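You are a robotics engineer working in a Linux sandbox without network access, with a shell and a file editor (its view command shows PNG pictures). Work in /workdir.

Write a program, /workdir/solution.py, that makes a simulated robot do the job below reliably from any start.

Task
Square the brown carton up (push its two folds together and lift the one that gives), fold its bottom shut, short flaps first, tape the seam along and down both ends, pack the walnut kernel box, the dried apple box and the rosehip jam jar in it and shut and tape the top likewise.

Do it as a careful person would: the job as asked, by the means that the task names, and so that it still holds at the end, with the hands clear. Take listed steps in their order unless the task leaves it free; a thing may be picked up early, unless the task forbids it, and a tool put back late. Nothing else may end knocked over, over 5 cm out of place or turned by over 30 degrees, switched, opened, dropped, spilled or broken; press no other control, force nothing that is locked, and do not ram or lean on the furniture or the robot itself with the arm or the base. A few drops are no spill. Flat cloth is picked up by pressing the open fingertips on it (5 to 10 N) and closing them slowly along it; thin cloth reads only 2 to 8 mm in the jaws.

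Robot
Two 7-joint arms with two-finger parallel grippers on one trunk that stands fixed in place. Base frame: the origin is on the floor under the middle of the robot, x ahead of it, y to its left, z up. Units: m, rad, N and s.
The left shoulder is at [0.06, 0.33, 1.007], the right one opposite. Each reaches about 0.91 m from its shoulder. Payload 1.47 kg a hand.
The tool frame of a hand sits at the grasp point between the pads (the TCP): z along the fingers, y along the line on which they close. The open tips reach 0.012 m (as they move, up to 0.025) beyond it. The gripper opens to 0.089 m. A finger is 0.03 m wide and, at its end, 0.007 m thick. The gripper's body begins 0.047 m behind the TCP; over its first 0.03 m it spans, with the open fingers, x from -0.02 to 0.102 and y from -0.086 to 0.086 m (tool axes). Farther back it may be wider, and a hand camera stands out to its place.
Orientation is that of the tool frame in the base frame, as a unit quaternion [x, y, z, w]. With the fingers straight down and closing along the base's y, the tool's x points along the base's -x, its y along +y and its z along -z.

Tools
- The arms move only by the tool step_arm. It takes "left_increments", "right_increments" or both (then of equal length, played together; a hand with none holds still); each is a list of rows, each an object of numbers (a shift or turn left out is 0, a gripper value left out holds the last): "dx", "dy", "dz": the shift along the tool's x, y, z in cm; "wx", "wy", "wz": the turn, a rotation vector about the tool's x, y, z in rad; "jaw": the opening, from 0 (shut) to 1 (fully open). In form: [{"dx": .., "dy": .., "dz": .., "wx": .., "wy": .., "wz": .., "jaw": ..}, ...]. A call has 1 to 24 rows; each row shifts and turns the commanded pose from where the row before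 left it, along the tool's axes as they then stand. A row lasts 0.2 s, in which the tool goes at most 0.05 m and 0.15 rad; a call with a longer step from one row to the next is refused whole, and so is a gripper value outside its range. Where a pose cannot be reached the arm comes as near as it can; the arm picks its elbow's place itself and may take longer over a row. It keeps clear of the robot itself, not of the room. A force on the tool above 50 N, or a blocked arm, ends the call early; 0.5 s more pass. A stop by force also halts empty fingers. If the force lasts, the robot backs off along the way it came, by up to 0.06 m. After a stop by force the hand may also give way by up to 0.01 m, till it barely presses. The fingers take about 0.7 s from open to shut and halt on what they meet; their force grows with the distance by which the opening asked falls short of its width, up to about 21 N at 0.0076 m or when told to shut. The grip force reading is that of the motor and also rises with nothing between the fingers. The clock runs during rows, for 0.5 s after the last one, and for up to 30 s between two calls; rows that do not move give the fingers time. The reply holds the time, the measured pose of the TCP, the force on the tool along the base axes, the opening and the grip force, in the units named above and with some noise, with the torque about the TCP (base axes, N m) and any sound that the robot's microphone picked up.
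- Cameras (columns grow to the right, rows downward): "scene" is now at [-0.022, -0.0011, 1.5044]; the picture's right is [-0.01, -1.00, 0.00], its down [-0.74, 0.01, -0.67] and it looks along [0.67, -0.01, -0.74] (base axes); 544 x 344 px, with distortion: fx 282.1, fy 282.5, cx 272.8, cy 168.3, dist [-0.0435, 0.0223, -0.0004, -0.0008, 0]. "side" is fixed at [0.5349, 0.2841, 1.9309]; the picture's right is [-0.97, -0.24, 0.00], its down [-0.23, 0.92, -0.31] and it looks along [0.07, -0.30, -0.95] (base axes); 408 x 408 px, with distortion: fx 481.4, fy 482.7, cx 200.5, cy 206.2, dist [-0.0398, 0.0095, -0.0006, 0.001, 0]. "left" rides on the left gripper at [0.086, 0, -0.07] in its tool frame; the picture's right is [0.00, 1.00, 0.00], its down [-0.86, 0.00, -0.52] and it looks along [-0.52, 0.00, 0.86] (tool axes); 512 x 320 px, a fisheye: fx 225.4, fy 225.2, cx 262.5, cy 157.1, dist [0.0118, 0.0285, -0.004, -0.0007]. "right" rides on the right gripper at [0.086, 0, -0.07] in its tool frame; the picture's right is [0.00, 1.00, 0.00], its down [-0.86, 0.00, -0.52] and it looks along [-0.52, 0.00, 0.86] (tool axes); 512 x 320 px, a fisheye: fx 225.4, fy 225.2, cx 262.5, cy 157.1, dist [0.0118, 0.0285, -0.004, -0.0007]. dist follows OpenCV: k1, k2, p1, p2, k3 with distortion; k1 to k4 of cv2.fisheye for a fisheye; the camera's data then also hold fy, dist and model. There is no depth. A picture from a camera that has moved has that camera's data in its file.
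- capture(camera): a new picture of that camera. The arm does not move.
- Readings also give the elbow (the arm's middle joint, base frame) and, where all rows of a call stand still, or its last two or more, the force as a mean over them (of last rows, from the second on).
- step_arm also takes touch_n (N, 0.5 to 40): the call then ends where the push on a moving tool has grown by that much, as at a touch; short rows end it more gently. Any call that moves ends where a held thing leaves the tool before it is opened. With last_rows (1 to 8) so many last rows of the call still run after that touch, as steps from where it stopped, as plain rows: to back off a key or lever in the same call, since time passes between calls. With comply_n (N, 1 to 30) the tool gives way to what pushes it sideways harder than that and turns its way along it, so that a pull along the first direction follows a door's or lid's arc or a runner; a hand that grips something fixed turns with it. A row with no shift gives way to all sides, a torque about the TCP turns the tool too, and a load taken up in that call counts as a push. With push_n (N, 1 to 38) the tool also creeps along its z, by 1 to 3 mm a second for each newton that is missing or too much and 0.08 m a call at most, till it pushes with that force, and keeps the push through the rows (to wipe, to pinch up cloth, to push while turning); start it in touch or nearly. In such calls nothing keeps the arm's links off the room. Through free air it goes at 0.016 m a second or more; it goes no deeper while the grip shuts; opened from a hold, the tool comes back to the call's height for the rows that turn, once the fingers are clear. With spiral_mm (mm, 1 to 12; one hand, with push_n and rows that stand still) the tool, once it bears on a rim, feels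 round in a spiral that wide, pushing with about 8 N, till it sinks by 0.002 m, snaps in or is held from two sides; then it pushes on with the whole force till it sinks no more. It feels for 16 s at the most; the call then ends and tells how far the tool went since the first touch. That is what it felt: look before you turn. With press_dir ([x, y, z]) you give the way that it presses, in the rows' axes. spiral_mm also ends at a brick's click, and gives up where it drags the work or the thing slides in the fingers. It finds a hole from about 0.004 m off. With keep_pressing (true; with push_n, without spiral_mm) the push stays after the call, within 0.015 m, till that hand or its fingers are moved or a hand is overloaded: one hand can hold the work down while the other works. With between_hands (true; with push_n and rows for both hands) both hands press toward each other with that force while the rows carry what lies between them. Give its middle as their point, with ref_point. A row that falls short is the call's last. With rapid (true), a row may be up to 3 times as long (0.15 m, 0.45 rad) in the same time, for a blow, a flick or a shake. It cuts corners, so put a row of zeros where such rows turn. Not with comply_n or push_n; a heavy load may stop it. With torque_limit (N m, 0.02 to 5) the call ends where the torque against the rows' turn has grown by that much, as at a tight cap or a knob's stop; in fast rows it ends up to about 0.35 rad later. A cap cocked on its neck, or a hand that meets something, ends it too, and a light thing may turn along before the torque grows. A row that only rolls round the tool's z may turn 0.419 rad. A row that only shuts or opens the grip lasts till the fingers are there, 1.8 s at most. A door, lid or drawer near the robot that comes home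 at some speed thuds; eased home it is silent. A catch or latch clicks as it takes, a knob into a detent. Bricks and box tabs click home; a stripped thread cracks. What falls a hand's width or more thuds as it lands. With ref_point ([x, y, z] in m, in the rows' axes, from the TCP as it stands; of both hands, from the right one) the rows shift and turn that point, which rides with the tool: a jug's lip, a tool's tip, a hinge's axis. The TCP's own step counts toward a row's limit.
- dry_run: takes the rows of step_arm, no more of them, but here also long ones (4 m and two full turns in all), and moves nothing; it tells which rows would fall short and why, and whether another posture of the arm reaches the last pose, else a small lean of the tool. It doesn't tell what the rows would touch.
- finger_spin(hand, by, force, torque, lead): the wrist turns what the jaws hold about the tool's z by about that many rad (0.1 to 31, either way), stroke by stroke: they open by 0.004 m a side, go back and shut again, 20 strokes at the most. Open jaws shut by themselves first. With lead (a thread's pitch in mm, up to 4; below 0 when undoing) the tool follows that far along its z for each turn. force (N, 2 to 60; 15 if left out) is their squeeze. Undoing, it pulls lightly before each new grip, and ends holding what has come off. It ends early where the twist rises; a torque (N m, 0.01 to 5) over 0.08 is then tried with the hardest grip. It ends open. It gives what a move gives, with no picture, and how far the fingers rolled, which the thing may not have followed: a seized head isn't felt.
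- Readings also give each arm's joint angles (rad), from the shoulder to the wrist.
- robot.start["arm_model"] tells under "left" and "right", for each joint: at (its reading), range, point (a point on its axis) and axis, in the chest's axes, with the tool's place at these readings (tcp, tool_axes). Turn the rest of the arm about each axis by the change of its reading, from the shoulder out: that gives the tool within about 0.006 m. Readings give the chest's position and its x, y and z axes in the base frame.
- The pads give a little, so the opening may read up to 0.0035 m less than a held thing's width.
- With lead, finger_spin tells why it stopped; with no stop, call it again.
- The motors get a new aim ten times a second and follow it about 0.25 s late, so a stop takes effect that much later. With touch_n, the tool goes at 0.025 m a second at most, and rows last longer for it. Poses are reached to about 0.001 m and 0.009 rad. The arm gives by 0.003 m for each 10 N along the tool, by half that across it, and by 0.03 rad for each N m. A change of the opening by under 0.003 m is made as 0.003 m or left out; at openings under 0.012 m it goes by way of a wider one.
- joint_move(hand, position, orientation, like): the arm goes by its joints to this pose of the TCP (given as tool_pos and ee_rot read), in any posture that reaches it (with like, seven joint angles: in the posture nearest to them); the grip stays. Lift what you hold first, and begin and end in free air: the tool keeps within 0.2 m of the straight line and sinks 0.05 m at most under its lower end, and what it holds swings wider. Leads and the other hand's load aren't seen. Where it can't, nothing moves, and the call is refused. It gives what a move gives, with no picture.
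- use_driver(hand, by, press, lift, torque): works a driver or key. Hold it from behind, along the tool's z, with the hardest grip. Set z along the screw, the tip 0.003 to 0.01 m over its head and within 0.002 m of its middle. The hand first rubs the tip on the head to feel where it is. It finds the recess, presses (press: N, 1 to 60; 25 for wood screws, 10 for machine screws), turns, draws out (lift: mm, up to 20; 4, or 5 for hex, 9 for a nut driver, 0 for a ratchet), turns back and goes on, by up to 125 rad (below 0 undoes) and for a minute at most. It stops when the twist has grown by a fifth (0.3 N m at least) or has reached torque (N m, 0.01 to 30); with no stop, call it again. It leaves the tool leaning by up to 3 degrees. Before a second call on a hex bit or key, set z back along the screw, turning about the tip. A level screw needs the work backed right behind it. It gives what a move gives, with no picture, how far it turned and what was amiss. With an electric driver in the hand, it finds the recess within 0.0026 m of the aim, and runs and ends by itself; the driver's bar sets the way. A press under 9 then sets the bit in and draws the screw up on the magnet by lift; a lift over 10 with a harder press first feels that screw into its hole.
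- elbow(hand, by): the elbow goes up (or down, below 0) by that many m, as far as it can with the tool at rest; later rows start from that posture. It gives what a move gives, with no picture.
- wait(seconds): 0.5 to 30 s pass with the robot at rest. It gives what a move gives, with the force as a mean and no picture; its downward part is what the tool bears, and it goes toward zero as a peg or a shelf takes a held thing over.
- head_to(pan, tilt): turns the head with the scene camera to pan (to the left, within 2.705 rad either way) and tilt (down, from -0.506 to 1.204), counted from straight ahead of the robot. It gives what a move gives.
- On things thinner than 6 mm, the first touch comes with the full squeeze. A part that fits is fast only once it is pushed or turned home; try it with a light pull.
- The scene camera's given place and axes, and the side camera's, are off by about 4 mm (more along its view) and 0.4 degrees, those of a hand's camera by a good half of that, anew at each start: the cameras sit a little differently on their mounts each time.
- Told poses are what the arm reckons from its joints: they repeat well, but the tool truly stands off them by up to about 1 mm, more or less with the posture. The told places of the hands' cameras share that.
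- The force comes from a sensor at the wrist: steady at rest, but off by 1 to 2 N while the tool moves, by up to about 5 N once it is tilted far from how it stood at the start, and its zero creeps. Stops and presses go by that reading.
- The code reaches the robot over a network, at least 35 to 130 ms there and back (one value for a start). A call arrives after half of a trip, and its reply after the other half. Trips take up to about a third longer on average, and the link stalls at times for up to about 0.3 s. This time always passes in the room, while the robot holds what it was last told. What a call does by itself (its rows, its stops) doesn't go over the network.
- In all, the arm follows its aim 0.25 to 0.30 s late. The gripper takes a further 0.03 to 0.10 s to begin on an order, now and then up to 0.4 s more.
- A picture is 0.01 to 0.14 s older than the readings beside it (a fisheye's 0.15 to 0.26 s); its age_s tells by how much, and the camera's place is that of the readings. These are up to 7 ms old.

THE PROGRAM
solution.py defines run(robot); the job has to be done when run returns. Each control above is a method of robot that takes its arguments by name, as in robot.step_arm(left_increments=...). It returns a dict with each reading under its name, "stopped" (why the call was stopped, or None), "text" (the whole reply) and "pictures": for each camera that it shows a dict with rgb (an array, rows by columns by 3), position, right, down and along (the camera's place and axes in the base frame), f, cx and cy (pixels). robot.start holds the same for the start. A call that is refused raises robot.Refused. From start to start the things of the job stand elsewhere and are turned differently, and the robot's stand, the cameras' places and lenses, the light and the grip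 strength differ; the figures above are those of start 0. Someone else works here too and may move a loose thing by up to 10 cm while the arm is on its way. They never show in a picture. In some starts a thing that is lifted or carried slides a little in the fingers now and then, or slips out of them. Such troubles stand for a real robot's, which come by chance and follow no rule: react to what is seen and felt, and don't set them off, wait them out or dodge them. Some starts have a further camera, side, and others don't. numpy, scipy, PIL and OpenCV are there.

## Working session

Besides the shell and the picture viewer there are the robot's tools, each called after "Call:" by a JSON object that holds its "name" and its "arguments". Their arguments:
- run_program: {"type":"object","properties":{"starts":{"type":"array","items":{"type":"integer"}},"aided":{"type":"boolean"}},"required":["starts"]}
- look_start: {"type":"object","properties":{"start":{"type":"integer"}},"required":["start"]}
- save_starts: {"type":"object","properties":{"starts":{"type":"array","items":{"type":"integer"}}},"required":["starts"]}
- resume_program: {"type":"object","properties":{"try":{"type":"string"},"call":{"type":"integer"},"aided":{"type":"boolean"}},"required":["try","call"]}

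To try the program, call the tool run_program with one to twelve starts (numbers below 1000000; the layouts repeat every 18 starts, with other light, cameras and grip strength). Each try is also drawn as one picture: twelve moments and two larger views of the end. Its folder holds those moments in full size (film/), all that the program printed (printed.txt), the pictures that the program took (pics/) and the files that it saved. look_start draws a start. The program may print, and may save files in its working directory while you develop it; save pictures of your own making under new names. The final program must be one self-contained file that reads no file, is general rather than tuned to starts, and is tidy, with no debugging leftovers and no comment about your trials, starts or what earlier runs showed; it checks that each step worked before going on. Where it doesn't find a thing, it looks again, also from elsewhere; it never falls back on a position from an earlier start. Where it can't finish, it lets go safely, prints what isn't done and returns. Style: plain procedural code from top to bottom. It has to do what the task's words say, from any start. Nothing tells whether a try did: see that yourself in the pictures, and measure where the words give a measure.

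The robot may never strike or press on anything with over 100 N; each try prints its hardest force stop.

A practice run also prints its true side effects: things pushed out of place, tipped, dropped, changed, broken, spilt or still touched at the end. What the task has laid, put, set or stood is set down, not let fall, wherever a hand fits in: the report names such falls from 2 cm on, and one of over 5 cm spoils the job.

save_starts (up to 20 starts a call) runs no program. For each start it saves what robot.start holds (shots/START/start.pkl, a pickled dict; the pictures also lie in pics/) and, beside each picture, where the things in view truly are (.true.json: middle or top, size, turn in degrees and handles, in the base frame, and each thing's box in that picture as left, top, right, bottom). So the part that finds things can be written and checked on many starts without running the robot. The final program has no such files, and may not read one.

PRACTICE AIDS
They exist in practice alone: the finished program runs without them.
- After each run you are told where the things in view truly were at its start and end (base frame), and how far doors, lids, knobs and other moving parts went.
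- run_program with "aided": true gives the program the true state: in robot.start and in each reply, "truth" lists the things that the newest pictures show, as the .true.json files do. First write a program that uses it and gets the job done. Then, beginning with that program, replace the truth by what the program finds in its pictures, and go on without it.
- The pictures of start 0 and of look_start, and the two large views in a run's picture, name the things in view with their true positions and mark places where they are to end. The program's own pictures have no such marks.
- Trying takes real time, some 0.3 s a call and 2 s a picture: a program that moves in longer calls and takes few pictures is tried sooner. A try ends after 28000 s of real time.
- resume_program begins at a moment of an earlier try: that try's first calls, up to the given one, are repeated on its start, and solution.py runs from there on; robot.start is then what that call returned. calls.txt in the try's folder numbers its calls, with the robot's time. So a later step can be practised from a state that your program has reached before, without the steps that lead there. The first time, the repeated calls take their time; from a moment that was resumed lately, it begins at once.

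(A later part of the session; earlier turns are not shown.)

```bash
cd /workdir; cat runs/010_start0/printed.txt | cut -c1-200; echo; cat runs/014_start0/printed.txt | cut -c1-200; for t in 025 027; do echo "=== $t"; sed -n '/^def run/,$p' runs/${t}_start0/solution.py; cat runs/${t}_start0/printed.txt | cut -c1-180; done
```

```text
jaw 0.0 17.1
jm left t 6.1 p [ 0.6662 -0.0644  0.8232] F [0.2, -0.2, -0.1] T [0.03, 0.04, -0.01] w 0.0 q [0.36, 1.03, 0.33, 0.96, -0.11, 1.07, 0.57] el [0.31, 0.22, 1.12]
 t10 l [0.666, -0.065, 0.775] d[0, 0, 0] F[-0.1, 0.2, -0.5] r [0.666, -0.432, 0.825] d[0, 0, 0] F[0.2, 0.0, 0.1]
 t12 l [0.667, -0.065, 0.765] d[0, 0, 0] F[-0.1, 0.5, -0.1] stopped in row 6 (left hand): the force on the tool changed by as much as was asked; the commanded p
 t13 r [0.666, -0.431, 0.771] d[0, 1, 0] F[0.0, -0.1, 0.5]
 t14 r [0.666, -0.418, 0.772] d[0, 0, 0] F[0.3, -0.6, 0.2] stopped in row 5 (right hand): the force on the tool changed by as much as was asked; the commanded 
  C  root [0.676, -0.174, 0.742] yaw -90.0 tilt 0 | lw=2 bw=178 lb=0 lt=0 bb=0 fb=0 bt=0 ft=0
 t16 l [0.668, -0.065, 0.765] d[1, 6, 0] F[-0.1, 7.1, 1.3] r [0.666, -0.417, 0.773] d[0, -6, -1] F[0.1, -7.0, -0.2]
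  C 3 root [0.677, -0.175, 0.742] yaw -90.0 tilt 0 | lw=2 bw=178 lb=0 lt=0 bb=0 fb=0 bt=0 ft=0
 t17 l [0.67, -0.066, 0.765] d[3, 11, 1] F[-0.7, 13.7, 3.1] r [0.666, -0.417, 0.778] d[0, -12, -1] F[0.0, -13.6, -0.2]
  C 5 root [0.678, -0.176, 0.743] yaw -91.0 tilt 1 | lw=2 bw=178 lb=0 lt=0 bb=0 fb=0 bt=0 ft=0
 t18 l [0.672, -0.066, 0.766] d[5, 14, 1] F[-2.4, 18.4, 5.0] r [0.666, -0.416, 0.786] d[0, -16, -1] F[0.1, -17.8, 0.9]
  C 8 root [0.679, -0.176, 0.742] yaw -91.0 tilt 0 | lw=8 bw=172 lb=0 lt=0 bb=0 fb=0 bt=0 ft=0
 t20 l [0.672, -0.066, 0.766] d[5, 13, 1] F[-1.1, 17.6, 4.3] r [0.666, -0.414, 0.8] d[0, -15, -1] F[-0.1, -17.4, 2.4]
  C 14 root [0.679, -0.176, 0.742] yaw -91.0 tilt 0 | lw=14 lb=0 bw=166 lt=0 bb=0 fb=0 bt=0 ft=0
 t21 l [0.67, -0.065, 0.766] d[3, 9, 1] F[1.9, 9.7, 2.3] r [0.666, -0.407, 0.819] d[0, -9, 0] F[0.2, -10.0, 2.1]
  C 22 root [0.678, -0.176, 0.742] yaw -91.0 tilt 0 | lw=22 lb=0 bw=158 lt=0 bb=0 fb=0 bt=0 ft=0
 t23 l [0.669, -0.063, 0.765] d[2, 6, 0] F[-0.4, 6.8, 1.0] r [0.666, -0.396, 0.841] d[1, -5, -1] F[0.3, -6.5, 1.7]
  C 32 root [0.677, -0.175, 0.742] yaw -90.0 tilt 0 | lw=32 lb=0 bw=148 lt=0 bb=0 fb=0 bt=0 ft=0
 t24 l [0.669, -0.062, 0.765] d[2, 6, 0] F[-0.1, 6.7, 1.7] r [0.666, -0.382, 0.861] d[0, -4, 0] F[-0.1, -5.5, 1.7]
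  C 42 root [0.677, -0.175, 0.742] yaw -91.0 tilt 0 | lw=42 lb=0 bw=138 lt=0 bb=0 fb=0 bt=0 ft=0
 t26 l [0.669, -0.062, 0.766] d[2, 6, 1] F[-0.2, 6.5, 2.4] r [0.666, -0.364, 0.878] d[0, -3, 0] F[-0.1, -4.5, 1.8]
  C 52 root [0.677, -0.176, 0.742] yaw -91.0 tilt 0 | lw=52 lb=0 bw=128 lt=0 bb=0 fb=0 bt=0 ft=0
 t27 l [0.666, -0.058, 0.763] d[-1, 3, -1] F[0.9, 4.6, -1.7]
 t29 r [0.666, -0.343, 0.892] d[1, -2, 1] F[-0.7, -3.7, 3.3]
  C 62 root [0.676, -0.177, 0.743] yaw -90.0 tilt 1 | lw=64 lb=0 bw=116 lt=0 bb=0 fb=0 bt=0 ft=0
 t31 r [0.666, -0.32, 0.902] d[0, -1, 1] F[0.8, -3.5, 3.6]
  C 72 root [0.675, -0.178, 0.742] yaw -90.0 tilt 0 | lw=74 lb=0 bw=106 lt=0 bb=0 bt=0 fb=0 ft=0
 t32 r [0.666, -0.306, 0.906] d[0, -1, 2] F[0.1, -3.1, 3.7]
  C 78 root [0.676, -0.179, 0.742] yaw -90.0 tilt 0 | lw=80 lb=0 lt=0 bw=100 rb=-0 bb=0 bt=0 fb=0 ft=0
 t35 r [0.666, -0.406, 0.826] d[0, -1, 0] F[-0.1, -2.7, 1.4]
  C  root [0.676, -0.175, 0.742] yaw -90.0 tilt 0 | lw=25 lb=0 bw=155 lt=0 bb=0 fb=0 bt=0 ft=0
 t36 l [0.666, -0.03, 0.825] d[-1, 1, 0] F[0.1, 0.3, -0.2]

 th 29.6 [0.675, -0.116, 0.742] -90.0 0  Fl [0.6, 0.6, -0.3] Fr [0.2, -0.4, 0.0]
jm left t 42.2 p [ 0.485  -0.167   0.8246] F [0.1, 0.4, -0.6] T [-0.04, -0.09, -0.05] w 0.0 q [0.66, 0.68, 0.47, 1.88, -1.93, 1.0, 2.34] el [0.22, 0.18, 1.21]
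 t45 l [0.563, -0.178, 0.776] d[0, 0, 0] F[0.3, 0.1, -0.9]
 t46 l [0.562, -0.179, 0.768] d[0, 0, 0] F[0.1, 0.2, -0.1] stopped in row 5 (left hand): the force on the tool changed by as much as was asked; the commanded p
 t48 l [0.562, -0.178, 0.767] d[3, 0, 7] F[1.4, 1.6, 8.3]
 th 29.5 [0.675, -0.116, 0.742] -90.0 0  Fl [1.4, 1.6, 8.3] Fr [0.1, -0.4, -0.1]
 th 88.1 [0.675, -0.116, 0.742] -90.0 0  Fl [1.3, 1.4, 8.3] Fr [-0.1, -1.5, 2.5]
 th 88.6 [0.675, -0.116, 0.742] -90.0 0  Fl [1.9, 1.7, 8.3] Fr [-4.7, -3.0, 12.7]
90 th 90.8 [0.675, -0.116, 0.742] -90.0 0  Fl [1.9, 0.9, 8.2] Fr [-4.1, -2.5, 12.8]
110 th 109.5 [0.675, -0.116, 0.742] -90.0 0  Fl [1.2, 1.4, 8.5] Fr [0.0, -2.0, -0.9]
90 th 91.1 [0.675, -0.116, 0.742] -90.0 0  Fl [1.3, 1.6, 8.7] Fr [-0.4, -1.4, -1.1]
70 th 72.6 [0.675, -0.116, 0.742] -90.0 0  Fl [1.2, 1.5, 8.7] Fr [-0.6, -1.7, -0.8]
50 th 55.4 [0.675, -0.116, 0.742] -90.0 0  Fl [1.2, 1.5, 8.9] Fr [-0.3, -1.0, -0.8]
90 th 91.0 [0.675, -0.116, 0.742] -90.0 0  Fl [1.3, 1.4, 8.7] Fr [-0.1, -1.6, -0.5]
130 th 128.8 [0.675, -0.116, 0.742] -90.0 0 rb=-6 Fl [1.3, 1.2, 8.6] Fr [-0.8, -1.7, 0.8]
110 th 109.3 [0.675, -0.116, 0.742] -90.0 0 rb=-1 Fl [1.2, 1.4, 8.7] Fr [-0.4, -1.8, -0.9]
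90 th 91.3 [0.675, -0.116, 0.742] -90.0 0 rb=-1 Fl [1.2, 1.3, 8.5] Fr [-0.3, -1.4, -0.9]
70 th 73.4 [0.675, -0.116, 0.742] -90.0 0 rb=-1 Fl [1.3, 1.3, 8.6] Fr [-0.5, -1.0, -0.8]
110 th 109.4 [0.675, -0.116, 0.742] -90.0 0 rb=-1 Fl [1.0, 1.3, 8.6] Fr [-0.1, -2.0, -0.7]
150 th 135.1 [0.678, -0.108, 0.742] -88.0 0 rb=-9 Fl [4.5, 5.7, 7.9] Fr [-10.0, -20.6, 32.4]
130 th 126.8 [0.676, -0.109, 0.742] -88.0 0 rb=-5 Fl [2.4, 4.1, 8.3] Fr [-0.6, -1.7, 0.1]
110 th 106.8 [0.676, -0.109, 0.742] -88.0 0 rb=-1 Fl [2.3, 3.7, 8.3] Fr [-0.4, -0.9, -1.0]
90 th 88.5 [0.676, -0.109, 0.742] -88.0 0 rb=-1 Fl [2.2, 3.6, 8.3] Fr [-0.4, -0.8, -0.6]
70 th 85.9 [0.676, -0.109, 0.742] -88.0 0 rb=-1 Fl [1.9, 3.3, 8.3] Fr [-0.2, -0.9, -0.7]
=== 025
def run(robot):
    begin(robot); t=ang()
    go(off('left',[-0.08,0,0.03]),off('right',[0,-0.08,0.05]),v=0.02,quiet=True)
    go(off('left',[0,0.35,0.2]),off('right',[-0.1,-0.1,0.15]),quiet=True); ang()
    f=part('back bottom flap')
    c=np.array(f['centre'])+V(-0.027,-0.02,0)
    R=frame(hdir(40,0),[0,0,1]); R1=rot(Y,np.pi/2)@R; z=R[:,2]; e=V(0.67,-0.23,1.0)
    path=[(c-0.06*z+V(0,-0.18,0.15),R),(c-0.06*z,R),(c,R),(c+V(0,0,0.06),rot(Y,0.2)@R),(e,R1),(e-0.06*Z,R1)]
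    stage('right',path)
    go(None,path[1],jr=0.4,quiet=True); go(None,path[2],v=0.02); go(None,path[2],jr=0,rest=6); ang()
    go(None,path[3:5],v=0.02,w=0.1); show(['right'],q=True); ang()
    go(None,path[5],v=0.004,touch_n=1.5); ang()
    go(None,CMD['right'],jr=0.4,rest=4,quiet=True); go(None,off('right',[0,-0.03,0.08])); go(None,off('right',[-0.1,-0.25,0.0])); allt(); dump(('wall','flap'))
 th 85.9 [0.676, -0.109, 0.742] -88.0 0 rb=-1 Fl [2.1, 3.5, 8.3] Fr [-0.4, -0.9, -0.7]
 th 84.1 [0.664, -0.112, 0.742] -89.0 0 rb=-1 Fl [-0.2, -0.2, -0.9] Fr [-0.2, -0.9, -0.7]
plan right 0.39 elbow [-1.6, 0.7, 1.0, 2.4, -1.6, -1.0, -1.3] -> [-0.8, 0.9, 1.1, 1.5, -0.1, 1.1, -1.5]
STAGE t111 r [0.508, -0.366, 1.035] d[0, 0, 0] F[-1.1, -0.9, -3.2] q[-2.1, 1.6, 1.6, 2.8, -0.2, 0.1, -2.9]
 t115 r [0.554, -0.147, 0.885] d[0, 0, 0] F[-1.6, -1.0, -2.9]
 t117 r [0.554, -0.147, 0.885] d[0, 0, 0] F[-1.2, -0.8, -1.9]
 th 84.1 [0.664, -0.112, 0.742] -89.0 0 rb=-1 Fl [-0.2, 0.3, -0.9] Fr [-1.2, -0.8, -1.9]
 t122 r [0.67, -0.23, 1.0] d[0, 0, 0] F[-0.5, -1.5, -2.2]
 t122 r [0.67, -0.23, 1.0] d[0, 0, 0] F[-0.5, -1.5, -2.2] q[-0.8, 0.7, 1.0, 1.4, 0.1, 1.2, -1.5]
 th 71.3 [0.548, -0.168, 0.858] -90.0 78 bb=-12 rb=-1 lt=-1 ft=1 Fl [0.3, 0.0, -0.4] Fr [-0.5, -1.5, -2.2]
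 t123 r [0.671, -0.23, 0.999] d[0, 0, 0] F[-0.5, -1.0, -1.8] stopped in row 3 (right hand): the force on the tool changed by as much as was asked; the commanded 
 th 72.5 [0.547, -0.171, 0.858] -90.0 78 bb=-12 rb=-1 lt=-1 ft=1 Fl [0.3, 0.1, -0.6] Fr [-0.5, -1.0, -1.8]
 t126 r [0.67, -0.259, 1.078] d[-1, 0, -1] F[-0.3, -1.0, -1.6]
 t128 r [0.57, -0.509, 1.077] d[-2, 0, -2] F[-0.5, -1.1, -1.2]
 [0.587, -0.172, 0.859] None None None
right bottom flap [0.653, -0.297, 0.939] [0.653, -0.296, 0.903] [-0.95, 0.31, 0.0] -1.3
right wall [0.654, -0.296, 0.859] [0.587, -0.272, 0.859] [0.0, 0.0, 1.0] 73.0
left bottom flap [0.658, -0.092, 0.939] [0.658, -0.092, 0.903] [0.95, -0.31, 0.0] 0.0
left wall [0.658, -0.092, 0.859] [0.724, -0.116, 0.859] [0.0, 0.0, 1.0] 73.0
front bottom flap [0.587, -0.172, 0.943] [0.587, -0.172, 0.907] [0.02, 1.0, 0.0] 0.0
back bottom flap [0.731, -0.216, 0.942] [0.724, -0.216, 0.907] [-0.02, -1.0, 0.0] -11.1
right top flap [0.653, -0.295, 0.779] [0.653, -0.296, 0.815] [0.95, -0.31, 0.0] 0.6
left top flap [0.658, -0.091, 0.779] [0.658, -0.092, 0.815] [-0.95, 0.31, 0.0] -1.4
back wall [0.724, -0.216, 0.859] [0.721, -0.316, 0.859] [0.0, 0.0, 1.0] 107.0
=== 027
def run(robot):
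    begin(robot); allt()
    H={h:np.array(part(h+' bottom flap')['pivot']) for h in ('left','right')}
    def T(h,al,r=0.055,o=0.004):
        n=-Y if h=='left' else Y; a=np.radians(al); le=np.radians(np.interp(al,[0,90],[35,22]))
        z=unit(n*np.sin(le)-Z*np.cos(le)+X*0.3); R=frame(z,-Y)
        return at(H[h]+r*(n*np.sin(a)+Z*np.cos(a))+o*(-n*np.cos(a)+Z*np.sin(a)),R,V(0,0,0.025))
    P={}
    for h,s in (('left',1),('right',-1)):
        t=T(h,-20); P[h]=[(t[0]+V(-0.05,0.18*s,0.12),t[1]),t]
        stage(h,P[h]+[T(h,a) for a in (30,90,140)])
    go(P['left'][1],P['right'][1],jl=0,jr=0); last=-20
    for al in (10,30,-10,60,0,90,70,50,10,90,120,90,10,140,90,10):
        xs=np.linspace(last,al,6)[1:]
        go([T('left',x) for x in xs],[T('right',x) for x in xs],v=0.02,rest=4,quiet=True); ang(al); last=al
plan left 0.55 sing [-0.8, 0.0, 1.0, 1.9, 0.6, 0.9, -0.2] -> [0.3, 0.8, 0.4, 1.4, -0.3, 0.6, 0.7]
plan right 0.72 sing [-1.0, 0.3, 0.5, 1.4, 0.5, 1.5, -0.7] -> [-0.5, 0.4, 0.6, 2.0, 0.4, 0.5, -0.3]
 t138 l [0.651, -0.055, 0.973] d[0, 0, 0] F[0.1, 0.3, -0.6] r [0.646, -0.332, 0.972] d[0, 1, -1] F[-0.7, -0.6, -1.2]
10 th 86.5 [0.583, -0.19, 0.86] -92.0 90 rb=11 lb=9 bb=-11 lt=-1 ft=1 Fl [0.2, 3.1, -0.8] Fr [-0.8, -3.6, -1.4]
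30 th 86.9 [0.585, -0.186, 0.859] -93.0 90 rb=26 lb=30 bb=-11 lt=-1 ft=1 bt=1 Fl [0.2, 5.1, 0.2] Fr [-0.9, -5.5, -1.4]
-10 th 86.4 [0.583, -0.186, 0.859] -92.0 90 rb=10 lb=12 bb=-11 lt=-1 ft=1 bt=1 Fl [0.2, 0.4, -0.5] Fr [-0.6, -0.5, -1.2]
60 th 87.8 [0.584, -0.187, 0.859] -94.0 90 rb=59 lb=59 bb=-11 lt=-1 ft=1 Fl [-0.2, 3.1, 1.4] Fr [0.0, -3.7, 1.5]
0 th 86.9 [0.583, -0.187, 0.859] -93.0 90 rb=29 lb=29 bb=-11 lt=-1 ft=2 Fl [0.3, 0.7, -0.6] Fr [-0.7, -0.6, -1.2]
90 th 87.5 [0.583, -0.187, 0.859] -94.0 90 rb=92 lb=90 bb=-11 lt=-1 ft=2 Fl [0.6, 1.6, 2.6] Fr [0.5, -1.9, 2.6]
70 th 87.2 [0.583, -0.187, 0.859] -94.0 90 rb=72 lb=71 bb=-11 lt=-1 ft=2 Fl [0.2, 1.4, 0.7] Fr [-0.5, -1.1, 0.6]
50 th 86.8 [0.583, -0.187, 0.859] -94.0 90 rb=52 lb=52 bb=-11 lt=-1 ft=2 Fl [0.4, 0.4, -0.2] Fr [-0.5, -0.9, -0.3]
10 th 86.8 [0.583, -0.187, 0.859] -94.0 90 rb=48 lb=47 bb=-11 lt=-1 ft=2 Fl [0.1, 0.3, -0.7] Fr [-0.7, -0.6, -1.2]
90 th 87.3 [0.583, -0.188, 0.859] -94.0 90 lb=91 rb=92 fb=-1 bb=-11 lt=-1 ft=2 Fl [0.3, 1.2, 2.3] Fr [0.4, -1.1, 2.0]
120 th 87.2 [0.583, -0.188, 0.859] -94.0 90 rb=108 lb=104 bb=-11 lt=-1 ft=1 Fl [3.2, -5.2, 17.5] Fr [-3.4, 4.8, 23.2]
90 th 87.2 [0.584, -0.188, 0.859] -94.0 90 lb=93 rb=94 bb=-11 lt=-1 ft=1 Fl [0.5, 0.7, 0.9] Fr [-1.2, 0.0, 1.0]
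10 th 87.3 [0.583, -0.188, 0.859] -94.0 90 rb=59 lb=58 bb=-11 lt=-1 ft=1 Fl [0.0, 0.6, -0.5] Fr [-0.6, -0.6, -1.0]
140 th 86.8 [0.582, -0.188, 0.859] -93.0 90 lb=128 rb=128 fb=9 bb=-11 lt=-1 ft=1 Fl [1.7, -3.9, 17.9] Fr [-1.4, 2.7, 29.5]
90 th 87.5 [0.581, -0.17, 0.859] -101.0 90 rb=95 lb=93 bb=-11 lt=-1 Fl [0.2, -0.1, 0.4] Fr [-0.7, -0.2, -0.1]
10 th 87.4 [0.58, -0.17, 0.859] -101.0 90 lb=70 rb=77 bb=-11 lt=-1 Fl [0.0, 0.6, -0.5] Fr [-0.8, -0.9, -1.0]
```

```bash
cd /workdir; for t in 029 030 031; do echo "=== $t"; sed -n '/^def run/,$p' runs/${t}_start0/solution.py; cat runs/${t}_start0/printed.txt | cut -c1-150; done
```

```text
=== 029
def run(robot):
    begin(robot); c,ex,ey=cframe(); hd=np.degrees(np.arctan2(ex[1],ex[0]))
    def arc(n,al,r=0.06,o=0.004):
        a=np.radians(al); return c-0.071*n+r*(n*np.sin(a)+Z*np.cos(a))+o*(-n*np.cos(a)+Z*np.sin(a))
    go(off('left',[0,0.08,0.08]),off('right',[0,-0.03,0.08]),quiet=True)
    RH=frame(-Z,-ey); p=c+0.024*ex
    RL=flat(hdir(hd-35,52),1); L=lambda al:at(arc(ex,al)+ey*0.0,RL,V(0.015,0,0.025))
    L=lambda al:at(arc(ex,al),RL,V(0.015*np.interp(al,[0,90],[1,0]),0,0.025))
    pl=[(L(-20)[0]+V(-0.03,0.03,0.05),RL),L(-20)]; chk('left',pl+[L(90)])
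    pr=[(p+Z*0.12,RH),(p+Z*0.01,RH)]; chk('right',pr)
    go(pl[0],pr[0],jr=1,quiet=True); go(pl[1],pr[1],v=0.02,rest=3); ang(); last=-20
    for al in (0,15,30,50,70,88):
        go([L(x) for x in np.linspace(last,al,4)[1:]],v=0.02,rest=4,quiet=True); ang(al); last=al
    go(off('left',[0,0,-0.005]),rest=3,quiet=True); ang()
    RR=flat(hdir(hd+90,65),1); RR=frame(hdir(hd+90,65),ex); F=lambda al:at(arc(-ex,al)-ey*0.0,RR,V(-0.015,0,0.025))
    pr=[off('right',[0,0,0.1]),(F(-25)[0]+Z*0.05,RR),F(-25)]; chk('right',pr+[F(90)])
    go(None,pr[0],quiet=True); go(None,pr[1:],jr=0); last=-25
    for al in (0,30,60,88):
        go(None,[F(x) for x in np.linspace(last,al,4)[1:]],v=0.02,rest=4,quiet=True); ang(al); last=al
    go(None,off('right',[0,0,-0.005]),rest=3,quiet=True); ang()
    go(off('left',[-0.02,0.02,0.08]),off('right',[0.02,-0.03,0.08]),v=0.015); ang()
chk left 0.57 sing
chk right 0.47 sing
 t187 l [0.535, -0.167, 0.982] d[0, 0, 0] F[-0.1, 0.7, -0.3] r [0.674, -0.192, 0.917] d[0, 0, 0] F[0.7, 0.2, 1.2]
 th 87.3 [0.58, -0.169, 0.859] -102.0 90 bb=-11 rb=91 lb=91 lt=-1 Fl [-0.1, 0.7, -0.3] Fr [0.7, 0.2, 1.2]
0 th 87.2 [0.58, -0.169, 0.859] -102.0 90 bb=-11 rb=91 lb=91 lt=-1 Fl [-0.3, 0.6, -0.6] Fr [0.2, -0.5, 1.6]
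15 th 87.2 [0.591, -0.17, 0.86] -101.0 90 fb=5 rb=91 bb=-11 lb=91 bt=2 lt=-1 Fl [-1.6, 0.8, -1.0] Fr [0.9, -0.6, 2.4]
30 th 87.2 [0.608, -0.174, 0.859] -99.0 90 fb=6 rb=91 lb=91 bb=-11 bt=3 lt=-1 Fl [-1.4, 0.1, 0.5] Fr [0.4, 0.1, 1.6]
50 th 87.3 [0.627, -0.178, 0.859] -98.0 90 fb=5 rb=91 lb=91 bb=-11 bt=3 lt=-1 Fl [-4.3, 1.1, 2.5] Fr [3.0, -0.8, 1.3]
70 th 88.0 [0.636, -0.182, 0.859] -98.0 90 fb=5 rb=98 lb=97 bb=-11 bt=4 lt=-1 Fl [-15.9, 3.1, 10.4] Fr [14.5, -2.9, -6.5]
88 th 88.3 [0.641, -0.184, 0.859] -99.0 90 fb=5 rb=102 lb=99 bb=-11 bt=5 lt=-1 Fl [-22.5, 4.1, 14.0] Fr [20.9, -4.0, -10.9]
 th 88.4 [0.642, -0.184, 0.859] -99.0 90 fb=4 rb=102 lb=99 bb=-11 bt=5 lt=-1 Fl [-22.5, 3.9, 14.4] Fr [21.2, -4.2, -11.3]
chk right 0.22 sing
 t207 r [0.749, -0.204, 0.988] d[0, 0, 0] F[0.2, -1.0, -0.6]
0 th 87.3 [0.657, -0.18, 0.859] -101.0 90 bb=-11 rb=77 lb=70 lt=-1 bt=1 Fl [0.0, 0.5, -0.5] Fr [-0.5, -0.8, -0.9]
30 th 87.3 [0.657, -0.18, 0.859] -101.0 90 lb=70 rb=77 bb=-11 lt=-1 bt=1 Fl [0.2, 0.6, -0.5] Fr [-0.3, -0.6, -0.8]
60 th 87.3 [0.657, -0.18, 0.859] -101.0 90 rb=77 lb=70 bb=-11 lt=-1 bt=1 Fl [0.0, 0.5, -0.3] Fr [-0.4, -1.6, -0.8]
88 th 87.2 [0.654, -0.18, 0.859] -101.0 87 fb=-8 rb=77 lb=70 bb=-11 ft=-2 lt=-1 bt=1 Fl [-4.5, 2.4, -1.7] Fr [3.3, -2.0, 14.7]
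 th 87.2 [0.655, -0.18, 0.859] -101.0 87 fb=-9 rb=77 lb=70 bb=-11 ft=-4 lt=-1 bt=1 Fl [-4.8, 2.6, -1.1] Fr [3.5, -1.9, 18.0]
 t220 l [0.608, -0.154, 1.007] d[0, 0, -1] F[0.0, 0.4, -1.2] r [0.682, -0.217, 1.016] d[0, 0, -1] F[-0.6, -1.1, -1.0]
 th 86.6 [0.645, -0.181, 0.859] -114.0 90 fb=-2 rb=77 bb=-11 lb=70 bt=1 lt=-1 Fl [0.0, 0.4, -1.2] Fr [-0.6, -1.1, -1.0]
=== 030
def run(robot):
    begin(robot); c,ex,ey=cframe(); hd=np.degrees(np.arctan2(ex[1],ex[0]))
    def arc(n,al,r=0.06,o=0.004):
        a=np.radians(al); return c-0.0715*n+r*(n*np.sin(a)+Z*np.cos(a))+o*(-n*np.cos(a)+Z*np.sin(a))
    def L(al,l=0.095):
        a=np.radians(al); x=ex*np.sin(a)+Z*np.cos(a); return arc(ex,al,0.056,0)+ey*l,np.column_stack([x,np.cross(-ey,x),-ey])
    go(off('left',[0,0.2,0.1]),off('right',[0,-0.03,0.08]),quiet=True)
    RH=frame(-Z,-ey); p=c+0.03*ex
    pl=[L(0,0.2),L(0),L(30),L(62)]; pl=[(pl[0][0]+V(0,0.1,0.1),pl[0][1])]+pl
    if chk('left',pl)<0.2: stage('left',pl)
    pr=[(p+Z*0.12,RH),(p+Z*0.01,RH)]
    go(pl[1],pr[0],jl=0.35,jr=1,quiet=True); go(None,pr[1],v=0.02,quiet=True); go(L(0),v=0.02); go(L(0),jl=0,rest=5); ang(); last=0
    for al in (15,30,45,62):
        go([L(x) for x in np.linspace(last,al,4)[1:]],v=0.02,w=0.08,rest=4,quiet=True); ang(al); print(FT('left')); last=al
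    RR=frame(hdir(hd+90,65),ex); F=lambda al:at(arc(-ex,al),RR,V(-0.015,0,0.025))
    pr=[off('right',[0,0,0.1]),(F(-28)[0]+Z*0.06,RR),F(-28)]; chk('right',pr+[F(90)])
    go(None,pr[0],quiet=True); ang('holder off'); go(None,pr[1:],jr=0); last=-25
    for al in (0,30,60,88):
        go(None,[F(x) for x in np.linspace(last,al,4)[1:]],v=0.02,rest=4,quiet=True); ang(al); last=al
    go(None,off('right',[0,0,-0.005]),rest=3,quiet=True); ang()
    go([L(x) for x in (50,40)],v=0.01,quiet=True); go(L(40),jl=0.25,rest=4,quiet=True); go(L(40,0.2),v=0.02); ang()
chk left 0.45 elbow
 t190 l [0.6, -0.08, 0.963] d[1, -1, 0] F[-0.4, 1.5, -0.7]
 t193 l [0.6, -0.08, 0.963] d[0, 0, 0] F[-1.4, 1.7, 0.0]
 th 87.3 [0.581, -0.169, 0.859] -102.0 90 bb=-11 rb=91 lb=91 lt=-1 Fl [-1.4, 1.7, 0.0] Fr [0.9, -0.2, 1.5]
15 th 87.3 [0.581, -0.169, 0.86] -102.0 90 bb=-11 rb=91 lb=91 fb=14 lt=-1 Fl [0.0, 1.0, 0.3] Fr [-0.2, 0.1, 2.0]
F[0.0, 1.0, 0.3] T[-0.11, -0.26, 0.07] w0.0035
30 th 87.4 [0.581, -0.169, 0.859] -102.0 90 bb=-11 rb=91 lb=91 fb=29 lt=-1 Fl [-0.4, 1.2, 0.3] Fr [0.3, -0.3, 1.1]
F[-0.4, 1.2, 0.3] T[-0.1, -0.24, 0.14] w0.0035
45 th 87.2 [0.58, -0.169, 0.86] -102.0 90 bb=-11 lb=91 rb=91 fb=44 lt=-1 Fl [0.0, 1.2, 0.9] Fr [-0.7, 0.3, 1.5]
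F[0.0, 1.2, 0.9] T[-0.14, -0.24, 0.08] w0.0035
62 th 87.2 [0.58, -0.169, 0.859] -102.0 90 lb=91 bb=-11 rb=91 fb=61 lt=-1 Fl [0.5, 1.5, 0.8] Fr [-0.4, 0.2, 1.0]
F[0.5, 1.5, 0.8] T[-0.12, -0.2, 0.01] w0.0035
chk right 0.09 sing
holder off th 87.3 [0.58, -0.169, 0.86] -102.0 90 lb=89 bb=-11 fb=61 rb=86 lt=-1 Fl [0.3, 1.5, 0.5] Fr [0.0, -0.1, -0.1]
 t211 r [0.752, -0.205, 0.986] d[0, 0, -1] F[-0.4, -1.1, -0.7]
0 th 87.4 [0.579, -0.169, 0.86] -102.0 90 lb=89 bb=6 fb=62 rb=86 lt=-1 Fl [-2.6, 2.0, -0.5] Fr [1.9, -1.6, -1.4]
30 th 88.0 [0.577, -0.168, 0.859] -103.0 88 lb=89 bb=27 fb=63 rb=87 lt=-1 Fl [-5.3, 1.9, -0.7] Fr [4.4, -1.9, -0.4]
60 th 88.3 [0.573, -0.166, 0.859] -105.0 90 bb=52 lb=88 fb=62 rb=88 lt=-1 Fl [-5.5, 2.7, -0.6] Fr [5.2, -1.8, 1.5]
88 th 87.8 [0.575, -0.166, 0.86] -105.0 90 bb=82 lb=89 fb=61 rb=89 lt=-1 Fl [-3.3, 2.0, -0.7] Fr [2.6, -1.6, 3.3]
 th 87.6 [0.575, -0.166, 0.86] -104.0 90 bb=87 lb=89 fb=61 rb=90 lt=-1 Fl [-2.7, 2.0, -0.7] Fr [2.2, -1.6, 3.4]
 t227 l [0.655, 0.016, 0.951] d[-1, 0, 1] F[-0.6, 1.2, -0.7]
 th 87.5 [0.576, -0.166, 0.859] -104.0 90 bb=88 fb=35 lb=90 rb=90 bt=1 lt=-1 Fl [-0.6, 1.2, -0.7] Fr [-0.9, -2.2, 3.2]
=== 031
def run(robot):
    begin(robot); c,ex,ey=cframe(); hd=np.degrees(np.arctan2(ex[1],ex[0])); print(c,hd)
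    CMD['right']=off('right',[0,0,-0.002])
    def arc(n,al,r=0.06,o=0.004):
        a=np.radians(al); return c-0.0715*n+r*(n*np.sin(a)+Z*np.cos(a))+o*(-n*np.cos(a)+Z*np.sin(a))
    z=hdir(hd-90,55); RL=flat(z,1)
    F=lambda al:at(arc(ex,al,0.058)+0.06*ey,RL,V(0.012,0,0.025))
    print(RL[:,0],ex)
    pl=[(F(20)[0]+V(0,0.05,0.06),RL),F(20),F(50),F(70),F(88)]
    print(chk('left',pl))
    go(pl[:2],jl=0,quiet=True); ang()
    go([F(x) for x in (35,50,60,70,80,88)],v=0.02,rest=3); ang()
    p=at(c+0.06*ey+Z*0.001,RL,TIP)
    go(p,v=0.01,rest=3); ang()
    go(None,off('right',[0,0,0.05]),v=0.01,rest=2); ang()
    go(off('left',[0,0,-0.003]),v=0.01,rest=3); ang(); cap('left'); cap('scene')
    D=frame([0,0,-1],[0,1,0])
    go(None,off('right',[-0.03,-0.2,0.1]),quiet=True)
    JM('right',(V(0.665,-0.529,0.98),D),like=[-1.02,1.03,1.24,1.29,-0.96,1.45,-3.0])
    go(None,[(V(0.665,-0.529,0.9),D)],jr=0.6,quiet=True)
    go(None,[(V(0.665,-0.529,0.772),D)],quiet=True)
    jaw('right',0)
    go(None,[(V(0.665,-0.529,0.9),D),(V(0.6,-0.45,1.1),D)],v=0.03,quiet=True)
    ax=unit([1,0,-1])
    go(None,[(V(0.6,-0.42,1.12),rot(ax,a)@D) for a in np.linspace(0,np.pi,7)[1:]],quiet=True); show(['right'],q=True)
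    go(None,gun(c-0.14*ey-0.06*Z,90,np.radians(hd)),quiet=True); show(q=True); print(FT()); ang(); cap('scene'); cap('right')
[ 0.645  -0.1865  0.907 ] -14.24135874744779
[ 0.9693 -0.246   0.    ] [ 0.9693 -0.246   0.    ]
chk left 0.45 sing
0.4500552819281901
 th 87.5 [0.576, -0.166, 0.859] -104.0 90 bb=88 fb=35 lb=90 rb=90 bt=1 lt=-1 Fl [0.2, 0.2, -0.6] Fr [-0.2, -1.6, 2.5]
 t233 l [0.638, -0.108, 0.938] d[0, 0, 4] F[-1.8, 0.9, 3.8]
 th 87.5 [0.578, -0.165, 0.859] -105.0 90 bb=88 lb=90 fb=82 rb=90 lt=-1 bt=2 Fl [-1.8, 0.9, 3.8] Fr [0.7, -1.4, 2.4]
 t235 l [0.663, -0.115, 0.932] d[0, 0, 4] F[-2.1, 1.0, 3.7]
 th 87.5 [0.579, -0.165, 0.859] -105.0 90 lb=90 bb=89 fb=89 rb=90 lt=-1 bt=2 Fl [-2.1, 1.0, 3.7] Fr [0.7, -1.1, 2.1]
 t238 r [0.662, -0.187, 0.987] d[-1, 0, -1] F[-0.4, -1.1, -1.1]
 th 87.5 [0.58, -0.165, 0.859] -105.0 90 lb=90 fb=88 bb=88 rb=90 lt=-1 bt=3 Fl [-0.9, 0.6, 4.6] Fr [-0.4, -1.1, -1.1]
 t239 l [0.664, -0.115, 0.932] d[1, -1, 6] F[-0.5, -0.2, 5.8]
 th 87.4 [0.58, -0.165, 0.859] -105.0 90 lb=90 fb=89 bb=89 rb=90 lt=-1 bt=3 Fl [-0.5, -0.2, 5.8] Fr [-0.6, -0.9, -1.1]
jm right t 244.2 p [ 0.6652 -0.5289  0.9811] F [0.0, -0.2, 0.0] T [0.05, 0.0, 0.0] w 0.0 q [-0.95, 0.96, 1.28, 1.11, -0.9, 1.62, -3.06] el [0.24, -0.5
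jaw 0.022 20.9
 t260 r [0.6, -0.42, 1.12] d[0, 0, 0] F[-0.8, 0.1, -6.0] q[-1.6, 1.2, 1.9, 2.6, 0.4, -1.0, -1.5]
 t261 l [0.664, -0.115, 0.931] d[1, -1, 5] F[-0.3, -0.8, 5.6] q[0.3, 1.1, 0.5, 0.6, 0.1, 1.3, 0.2] r [0.603, -0.356, 1.042] d[0, 0, 0] F[-1.2, 0.0, -7
F[-1.2, 0.0, -7.0] T[-0.02, -0.38, -0.04] w0.0220
 th 87.4 [0.58, -0.165, 0.859] -105.0 90 lb=90 fb=90 bb=90 rb=90 lt=-1 bt=3 Fl [-0.3, -0.8, 5.6] Fr [-1.2, 0.0, -7.0]
```

```bash
cd /workdir; for t in 034 035 036 037; do echo "=== $t"; sed -n '/^def run/,$p' runs/${t}_start0/solution.py; cat runs/${t}_start0/printed.txt | cut -c1-130 | tail -22; done
```

```text
=== 034
def run(robot):
    begin(robot); c,ex,ey=cframe(); h=np.arctan2(ex[1],ex[0]); print(c,h)
    CMD['left']=off('left',[0,0,-0.005])
    go(off('left',[0,0,-0.012]),v=0.004,rest=2)
    G=lambda l,z,e:gun(c+l*ey+z*Z,e,h)
    go(None,G(-0.125,-0.065,90),rest=2,quiet=True); print(FT())
    go(None,G(-0.103,-0.065,90),v=0.005,rest=3); ang()
    for z in (-0.04,-0.01):
        go(None,G(-0.103,z,90),v=0.005,rest=3,quiet=True); print(FT())
    for a in (30,60,90):
        a=np.radians(a); go(None,G(-0.1-0.004*np.cos(a),0.003+0.004*np.sin(a),90),v=0.005,rest=3,quiet=True); print(FT())
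    for l in (-0.08,-0.05,-0.02):
        go(None,G(l,0.007,90),v=0.01,rest=3,quiet=True); print(FT(),pose('right')[0]-CMD['right'][0])
    ang(); cap('scene'); cap('left')
    go(None,off('right',0.03*Z),v=0.005,rest=3,quiet=True); ang('away'); print(FT()); cap('scene'); cap('left')
[ 0.651 -0.186  0.907] -0.2617993877991495
 t285 l [0.667, -0.114, 0.93] d[1, 0, 13] F[-1.4, 2.7, 11.6]
F[-0.5, 0.7, -5.9] T[0.02, -0.25, -0.09] w0.0220
 t289 r [0.615, -0.322, 1.036] d[0, -3, -1] F[-1.7, -3.5, -6.5]
 th 87.4 [0.584, -0.165, 0.859] -105.0 90 lb=90 fb=90 bb=90 rb=90 lt=-1 ft=-1 bt=4 Fl [-0.7, 2.1, 11.4] Fr [-1.7, -3.5, -6.5]
F[-1.7, -3.1, -6.2] T[-0.78, -0.02, -0.22] w0.0220
F[-2.1, -2.9, -6.7] T[-0.72, -0.05, -0.16] w0.0223
F[-1.3, -2.3, -4.3] T[-0.56, -0.18, -0.18] w0.0223
F[-1.6, -2.6, -4.3] T[-0.58, -0.19, -0.13] w0.0223
F[-1.7, -2.9, -2.8] T[-0.6, -0.13, -0.1] w0.0223
F[-2.0, -4.9, 1.7] T[-1.01, 0.02, -0.13] w0.0249 [-0.0004 -0.0039  0.0045]
F[-2.2, -5.0, -1.7] T[-1.2, -0.01, -0.2] w0.0299 [-0.001  -0.0044  0.0029]
F[-2.6, -5.7, -0.2] T[-1.41, 0.17, -0.13] w0.0348 [-0.0006 -0.0049  0.0028]
 th 87.4 [0.584, -0.165, 0.859] -104.0 90 lb=90 fb=90 bb=90 rb=90 lt=-1 ft=-1 bt=4 Fl [-0.4, 2.2, 11.1] Fr [-2.6, -5.7, -0.2]
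away th 87.5 [0.584, -0.165, 0.859] -104.0 90 lb=90 fb=90 bb=90 rb=90 lt=-1 bt=4 Fl [-0.6, 2.2, 11.4] Fr [-0.4, 0.7, -6.3]
F[-0.4, 0.7, -6.3] T[0.0, -0.31, -0.09] w0.0220
=== 035
def run(robot):
    begin(robot); c,ex,ey=cframe(); h=np.arctan2(ex[1],ex[0]); print(c,h)
    CMD['left']=off('left',[0,0,-0.006])
    G=lambda l,z,e:gun(c+l*ey+z*Z,e,h)
    go(None,G(-0.088,0.03,90),v=0.02,rest=2,quiet=True); print(FT())
    go(None,G(-0.088,0.010,90),v=0.005,rest=3,quiet=True); print(FT())
    for l in (-0.06,-0.03,0.0):
        go(None,G(l,0.010,90),v=0.01,rest=3,quiet=True); print(FT(),pose('right')[0]-CMD['right'][0])
    ang(); cap('left')
    go([off('left',[0,0,0.03]),off('left',[0,0.2,0.1])],v=0.03,quiet=True); ang('left off')
    for l in (0.03,0.06,0.085):
        go(None,G(l,0.010,90),v=0.01,rest=3,quiet=True); print(FT(),pose('right')[0]-CMD['right'][0])
    ang(); cap('left')
    go(None,G(0.085,0.04,90),v=0.005,rest=5,quiet=True); ang('away'); print(FT()); cap('left')
    go(None,G(0.13,0.04,90),v=0.01,rest=5,quiet=True); ang('away'); print(FT()); cap('left')
[ 0.6525 -0.186   0.907 ] -0.2443460952792062
F[-0.2, 0.7, -6.1] T[0.01, -0.29, -0.11] w0.0220
F[-1.3, -0.5, 8.8] T[0.25, -0.18, -0.1] w0.0220
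F[-0.8, -0.8, 9.2] T[0.19, -0.32, -0.12] w0.0220 [-0.0001 -0.0008  0.01  ]
F[-0.5, -0.9, 8.1] T[0.16, -0.31, -0.09] w0.0220 [-0.     -0.0004  0.0099]
F[-0.8, -1.2, 9.0] T[0.18, -0.35, -0.07] w0.0220 [-0.0003 -0.001   0.0101]
 th 87.4 [0.584, -0.165, 0.859] -104.0 90 lb=90 fb=90 bb=90 rb=90 lt=-1 bt=4 Fl [-0.1, 1.7, 10.9] Fr [-0.8, -1.2, 9.0]
left off th 87.4 [0.582, -0.165, 0.859] -104.0 90 bb=90 rb=90 fb=90 lb=90 lt=-1 bt=2 Fl [0.1, 0.0, -0.7] Fr [-1.3, -0.6, 8.4]
F[-0.5, -0.4, 8.3] T[0.25, -0.38, -0.13] w0.0220 [-0.0003 -0.0008  0.0097]
F[-0.8, -0.6, 8.2] T[0.23, -0.32, -0.09] w0.0220 [-0.0003 -0.0014  0.0097]
F[-0.7, -0.5, 8.0] T[0.27, -0.35, -0.07] w0.0220 [-0.0006 -0.0009  0.0097]
 th 87.4 [0.582, -0.165, 0.859] -104.0 90 lb=90 fb=90 bb=90 rb=90 lt=-1 bt=2 Fl [0.1, 0.3, -0.4] Fr [-0.7, -0.5, 8.0]
away th 87.4 [0.581, -0.165, 0.859] -104.0 90 lb=90 fb=90 bb=90 rb=90 lt=-1 ft=1 bt=2 Fl [0.2, 0.1, -0.5] Fr [-0.4, 0.7, -5.9]
F[-0.4, 0.7, -5.9] T[0.02, -0.27, -0.1] w0.0220
away th 87.4 [0.581, -0.165, 0.859] -104.0 90 lb=90 fb=90 bb=90 rb=90 lt=-1 ft=1 Fl [0.2, 0.5, -0.3] Fr [-0.5, 0.6, -6.0]
F[-0.5, 0.6, -6.0] T[0.02, -0.27, -0.07] w0.0220
=== 036
def run(robot):
    begin(robot); c,ex,ey=cframe(); h=np.arctan2(ex[1],ex[0]); print(c,h)
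    G=lambda l,z,e:gun(c+l*ey+z*Z,e,h)
    go(off('left',[-0.05,0.2,0.05]),quiet=True)
    t=camlook(V(0.66,0.30,0.92),c+0.1*ey-0.03*Z); go(t)
    print(chk('right',[G(0.122,0.03,35),G(0.122,-0.055,35),G(0.122,-0.055,70)]))
    go(None,[G(0.122,0.03,e) for e in (80,65,50,35)],v=0.03,quiet=True); show(q=True); cap('left')
    go(None,G(0.122,-0.055,35),v=0.01,rest=2); print(FT()); ang(); cap('left')
    go(None,G(0.112,-0.055,35),v=0.005,rest=2); print(FT()); ang(); cap('left')
    go(None,G(0.122,-0.055,35),v=0.005,rest=2,quiet=True)
    for e in (50,60,70):
        go(None,G(0.122,-0.055,e),v=0.02,rest=2); ang(e); cap('left')
    go(None,G(0.17,-0.055,70),v=0.01,rest=2); ang(); cap('left')
[ 0.65   -0.1855  0.907 ] -0.2443460952792062
 t340 l [0.668, 0.196, 0.899] d[4, -4, 28] F[-4.8, 1.2, 43.9]
chk right -15.25 err
-15.247261370479787
 t343 l [0.668, 0.198, 0.898] d[4, -3, 26] F[-5.1, 3.6, 43.4] q[-0.7, 1.3, 0.8, 1.4, 1.0, 1.4, -2.3] r [0.7, 0.022, 1.111] d[0, 0,
 t345 r [0.702, 0.027, 1.092] d[0, 0, 0] F[-0.3, 0.8, -6.0] right hand out of reach, approached as far as the arm can: row 3 (row 
F[-0.3, 0.8, -6.0] T[0.21, -0.33, -0.11] w0.0220
 th 87.4 [0.581, -0.165, 0.859] -104.0 90 lb=90 fb=90 bb=90 lt=-1 rb=90 ft=1 Fl [-4.8, 3.5, 43.2] Fr [-0.3, 0.8, -6.0]
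 t347 r [0.702, 0.031, 1.074] d[0, 0, 0] F[-0.5, 0.7, -6.1] right hand out of reach, approached as far as the arm can: row 5 (row 
F[-0.5, 0.7, -6.1] T[0.23, -0.34, -0.08] w0.0220
 th 87.4 [0.579, -0.172, 0.859] -104.0 90 lb=90 fb=90 bb=90 lt=-1 rb=90 ft=1 Fl [-4.7, 4.0, 43.1] Fr [-0.5, 0.7, -6.1]
 t350 r [0.704, 0.03, 1.022] d[0, 1, -1] F[-0.4, 0.5, -6.1]
50 th 87.4 [0.578, -0.174, 0.859] -104.0 90 lb=90 fb=90 bb=90 lt=-1 rb=90 ft=1 Fl [-3.7, 4.7, 42.6] Fr [-0.4, 0.5, -6.1]
 t352 r [0.696, -0.001, 1.038] d[0, 0, 0] F[-0.5, 0.7, -6.0]
60 th 87.4 [0.578, -0.175, 0.859] -103.0 90 lb=90 fb=90 bb=90 lt=-1 rb=90 ft=1 Fl [-3.0, 4.9, 42.4] Fr [-0.5, 0.7, -6.0]
 t353 r [0.688, -0.034, 1.046] d[0, 0, 0] F[-0.3, 0.9, -6.2]
70 th 87.4 [0.574, -0.191, 0.859] -103.0 90 lb=90 fb=90 bb=90 lt=-1 rb=90 ft=1 Fl [-3.9, 5.4, 42.5] Fr [-0.3, 0.9, -6.2]
 t356 r [0.7, 0.013, 1.047] d[0, 0, 0] F[-0.6, 0.7, -6.2] heard: snap
 th 87.4 [0.574, -0.191, 0.859] -103.0 90 lb=90 fb=90 bb=90 lt=-1 rb=90 ft=1 Fl [-3.5, 6.5, 42.2] Fr [-0.6, 0.7, -6.2]
=== 037
def run(robot):
    begin(robot)
    go(off('left',[0,0,0.06]),off('right',[0,0,0.15]),quiet=True)
    go(None,off('right',[-0.05,-0.5,0.0]),quiet=True)
    c,ex,ey=cframe(); cap('left'); cap('scene')
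    go(off('left',[0,-0.08,0.03]),quiet=True); cap('left')
```

```bash
cd /workdir; cat tmp/lay.py; python3 tmp/lay.py; cat tmp/o.py
```

```text
import sys; sys.path.insert(0,"/workdir")
from kin import *
ims=[]
for s in range(18):
    st=pickle.load(open('shots/%d/start.pkl'%s,'rb')); pic=st['pictures']['side']
    im=ortho(pic,[0,0,0.74],[0,-1,0],[1,0,0],(-0.45,0.8),(0.4,1.12),res=0.0035,grid=0)
    for x in (0.5,0.6,0.7,0.8,0.9):
        for y in np.arange(-0.4,0.71,0.1): cv2.circle(im,(int((y+0.45)/0.0035),int((1.12-x)/0.0035)),1,(0,255,0) if abs(y)>0.01 else (0,0,255),-1)
    cv2.putText(im,str(s),(3,14),0,0.5,(0,255,255),2); ims.append(im)
ims+=[ims[0]*0]*2
cv2.imwrite('tmp/a.png',np.vstack([np.hstack(ims[i:i+4]) for i in range(0,20,4)]))
exec(open('lib1.py').read()); exec(open('lib2.py').read())
setup(pickle.load(open('shots/0/start.pkl','rb')))
```

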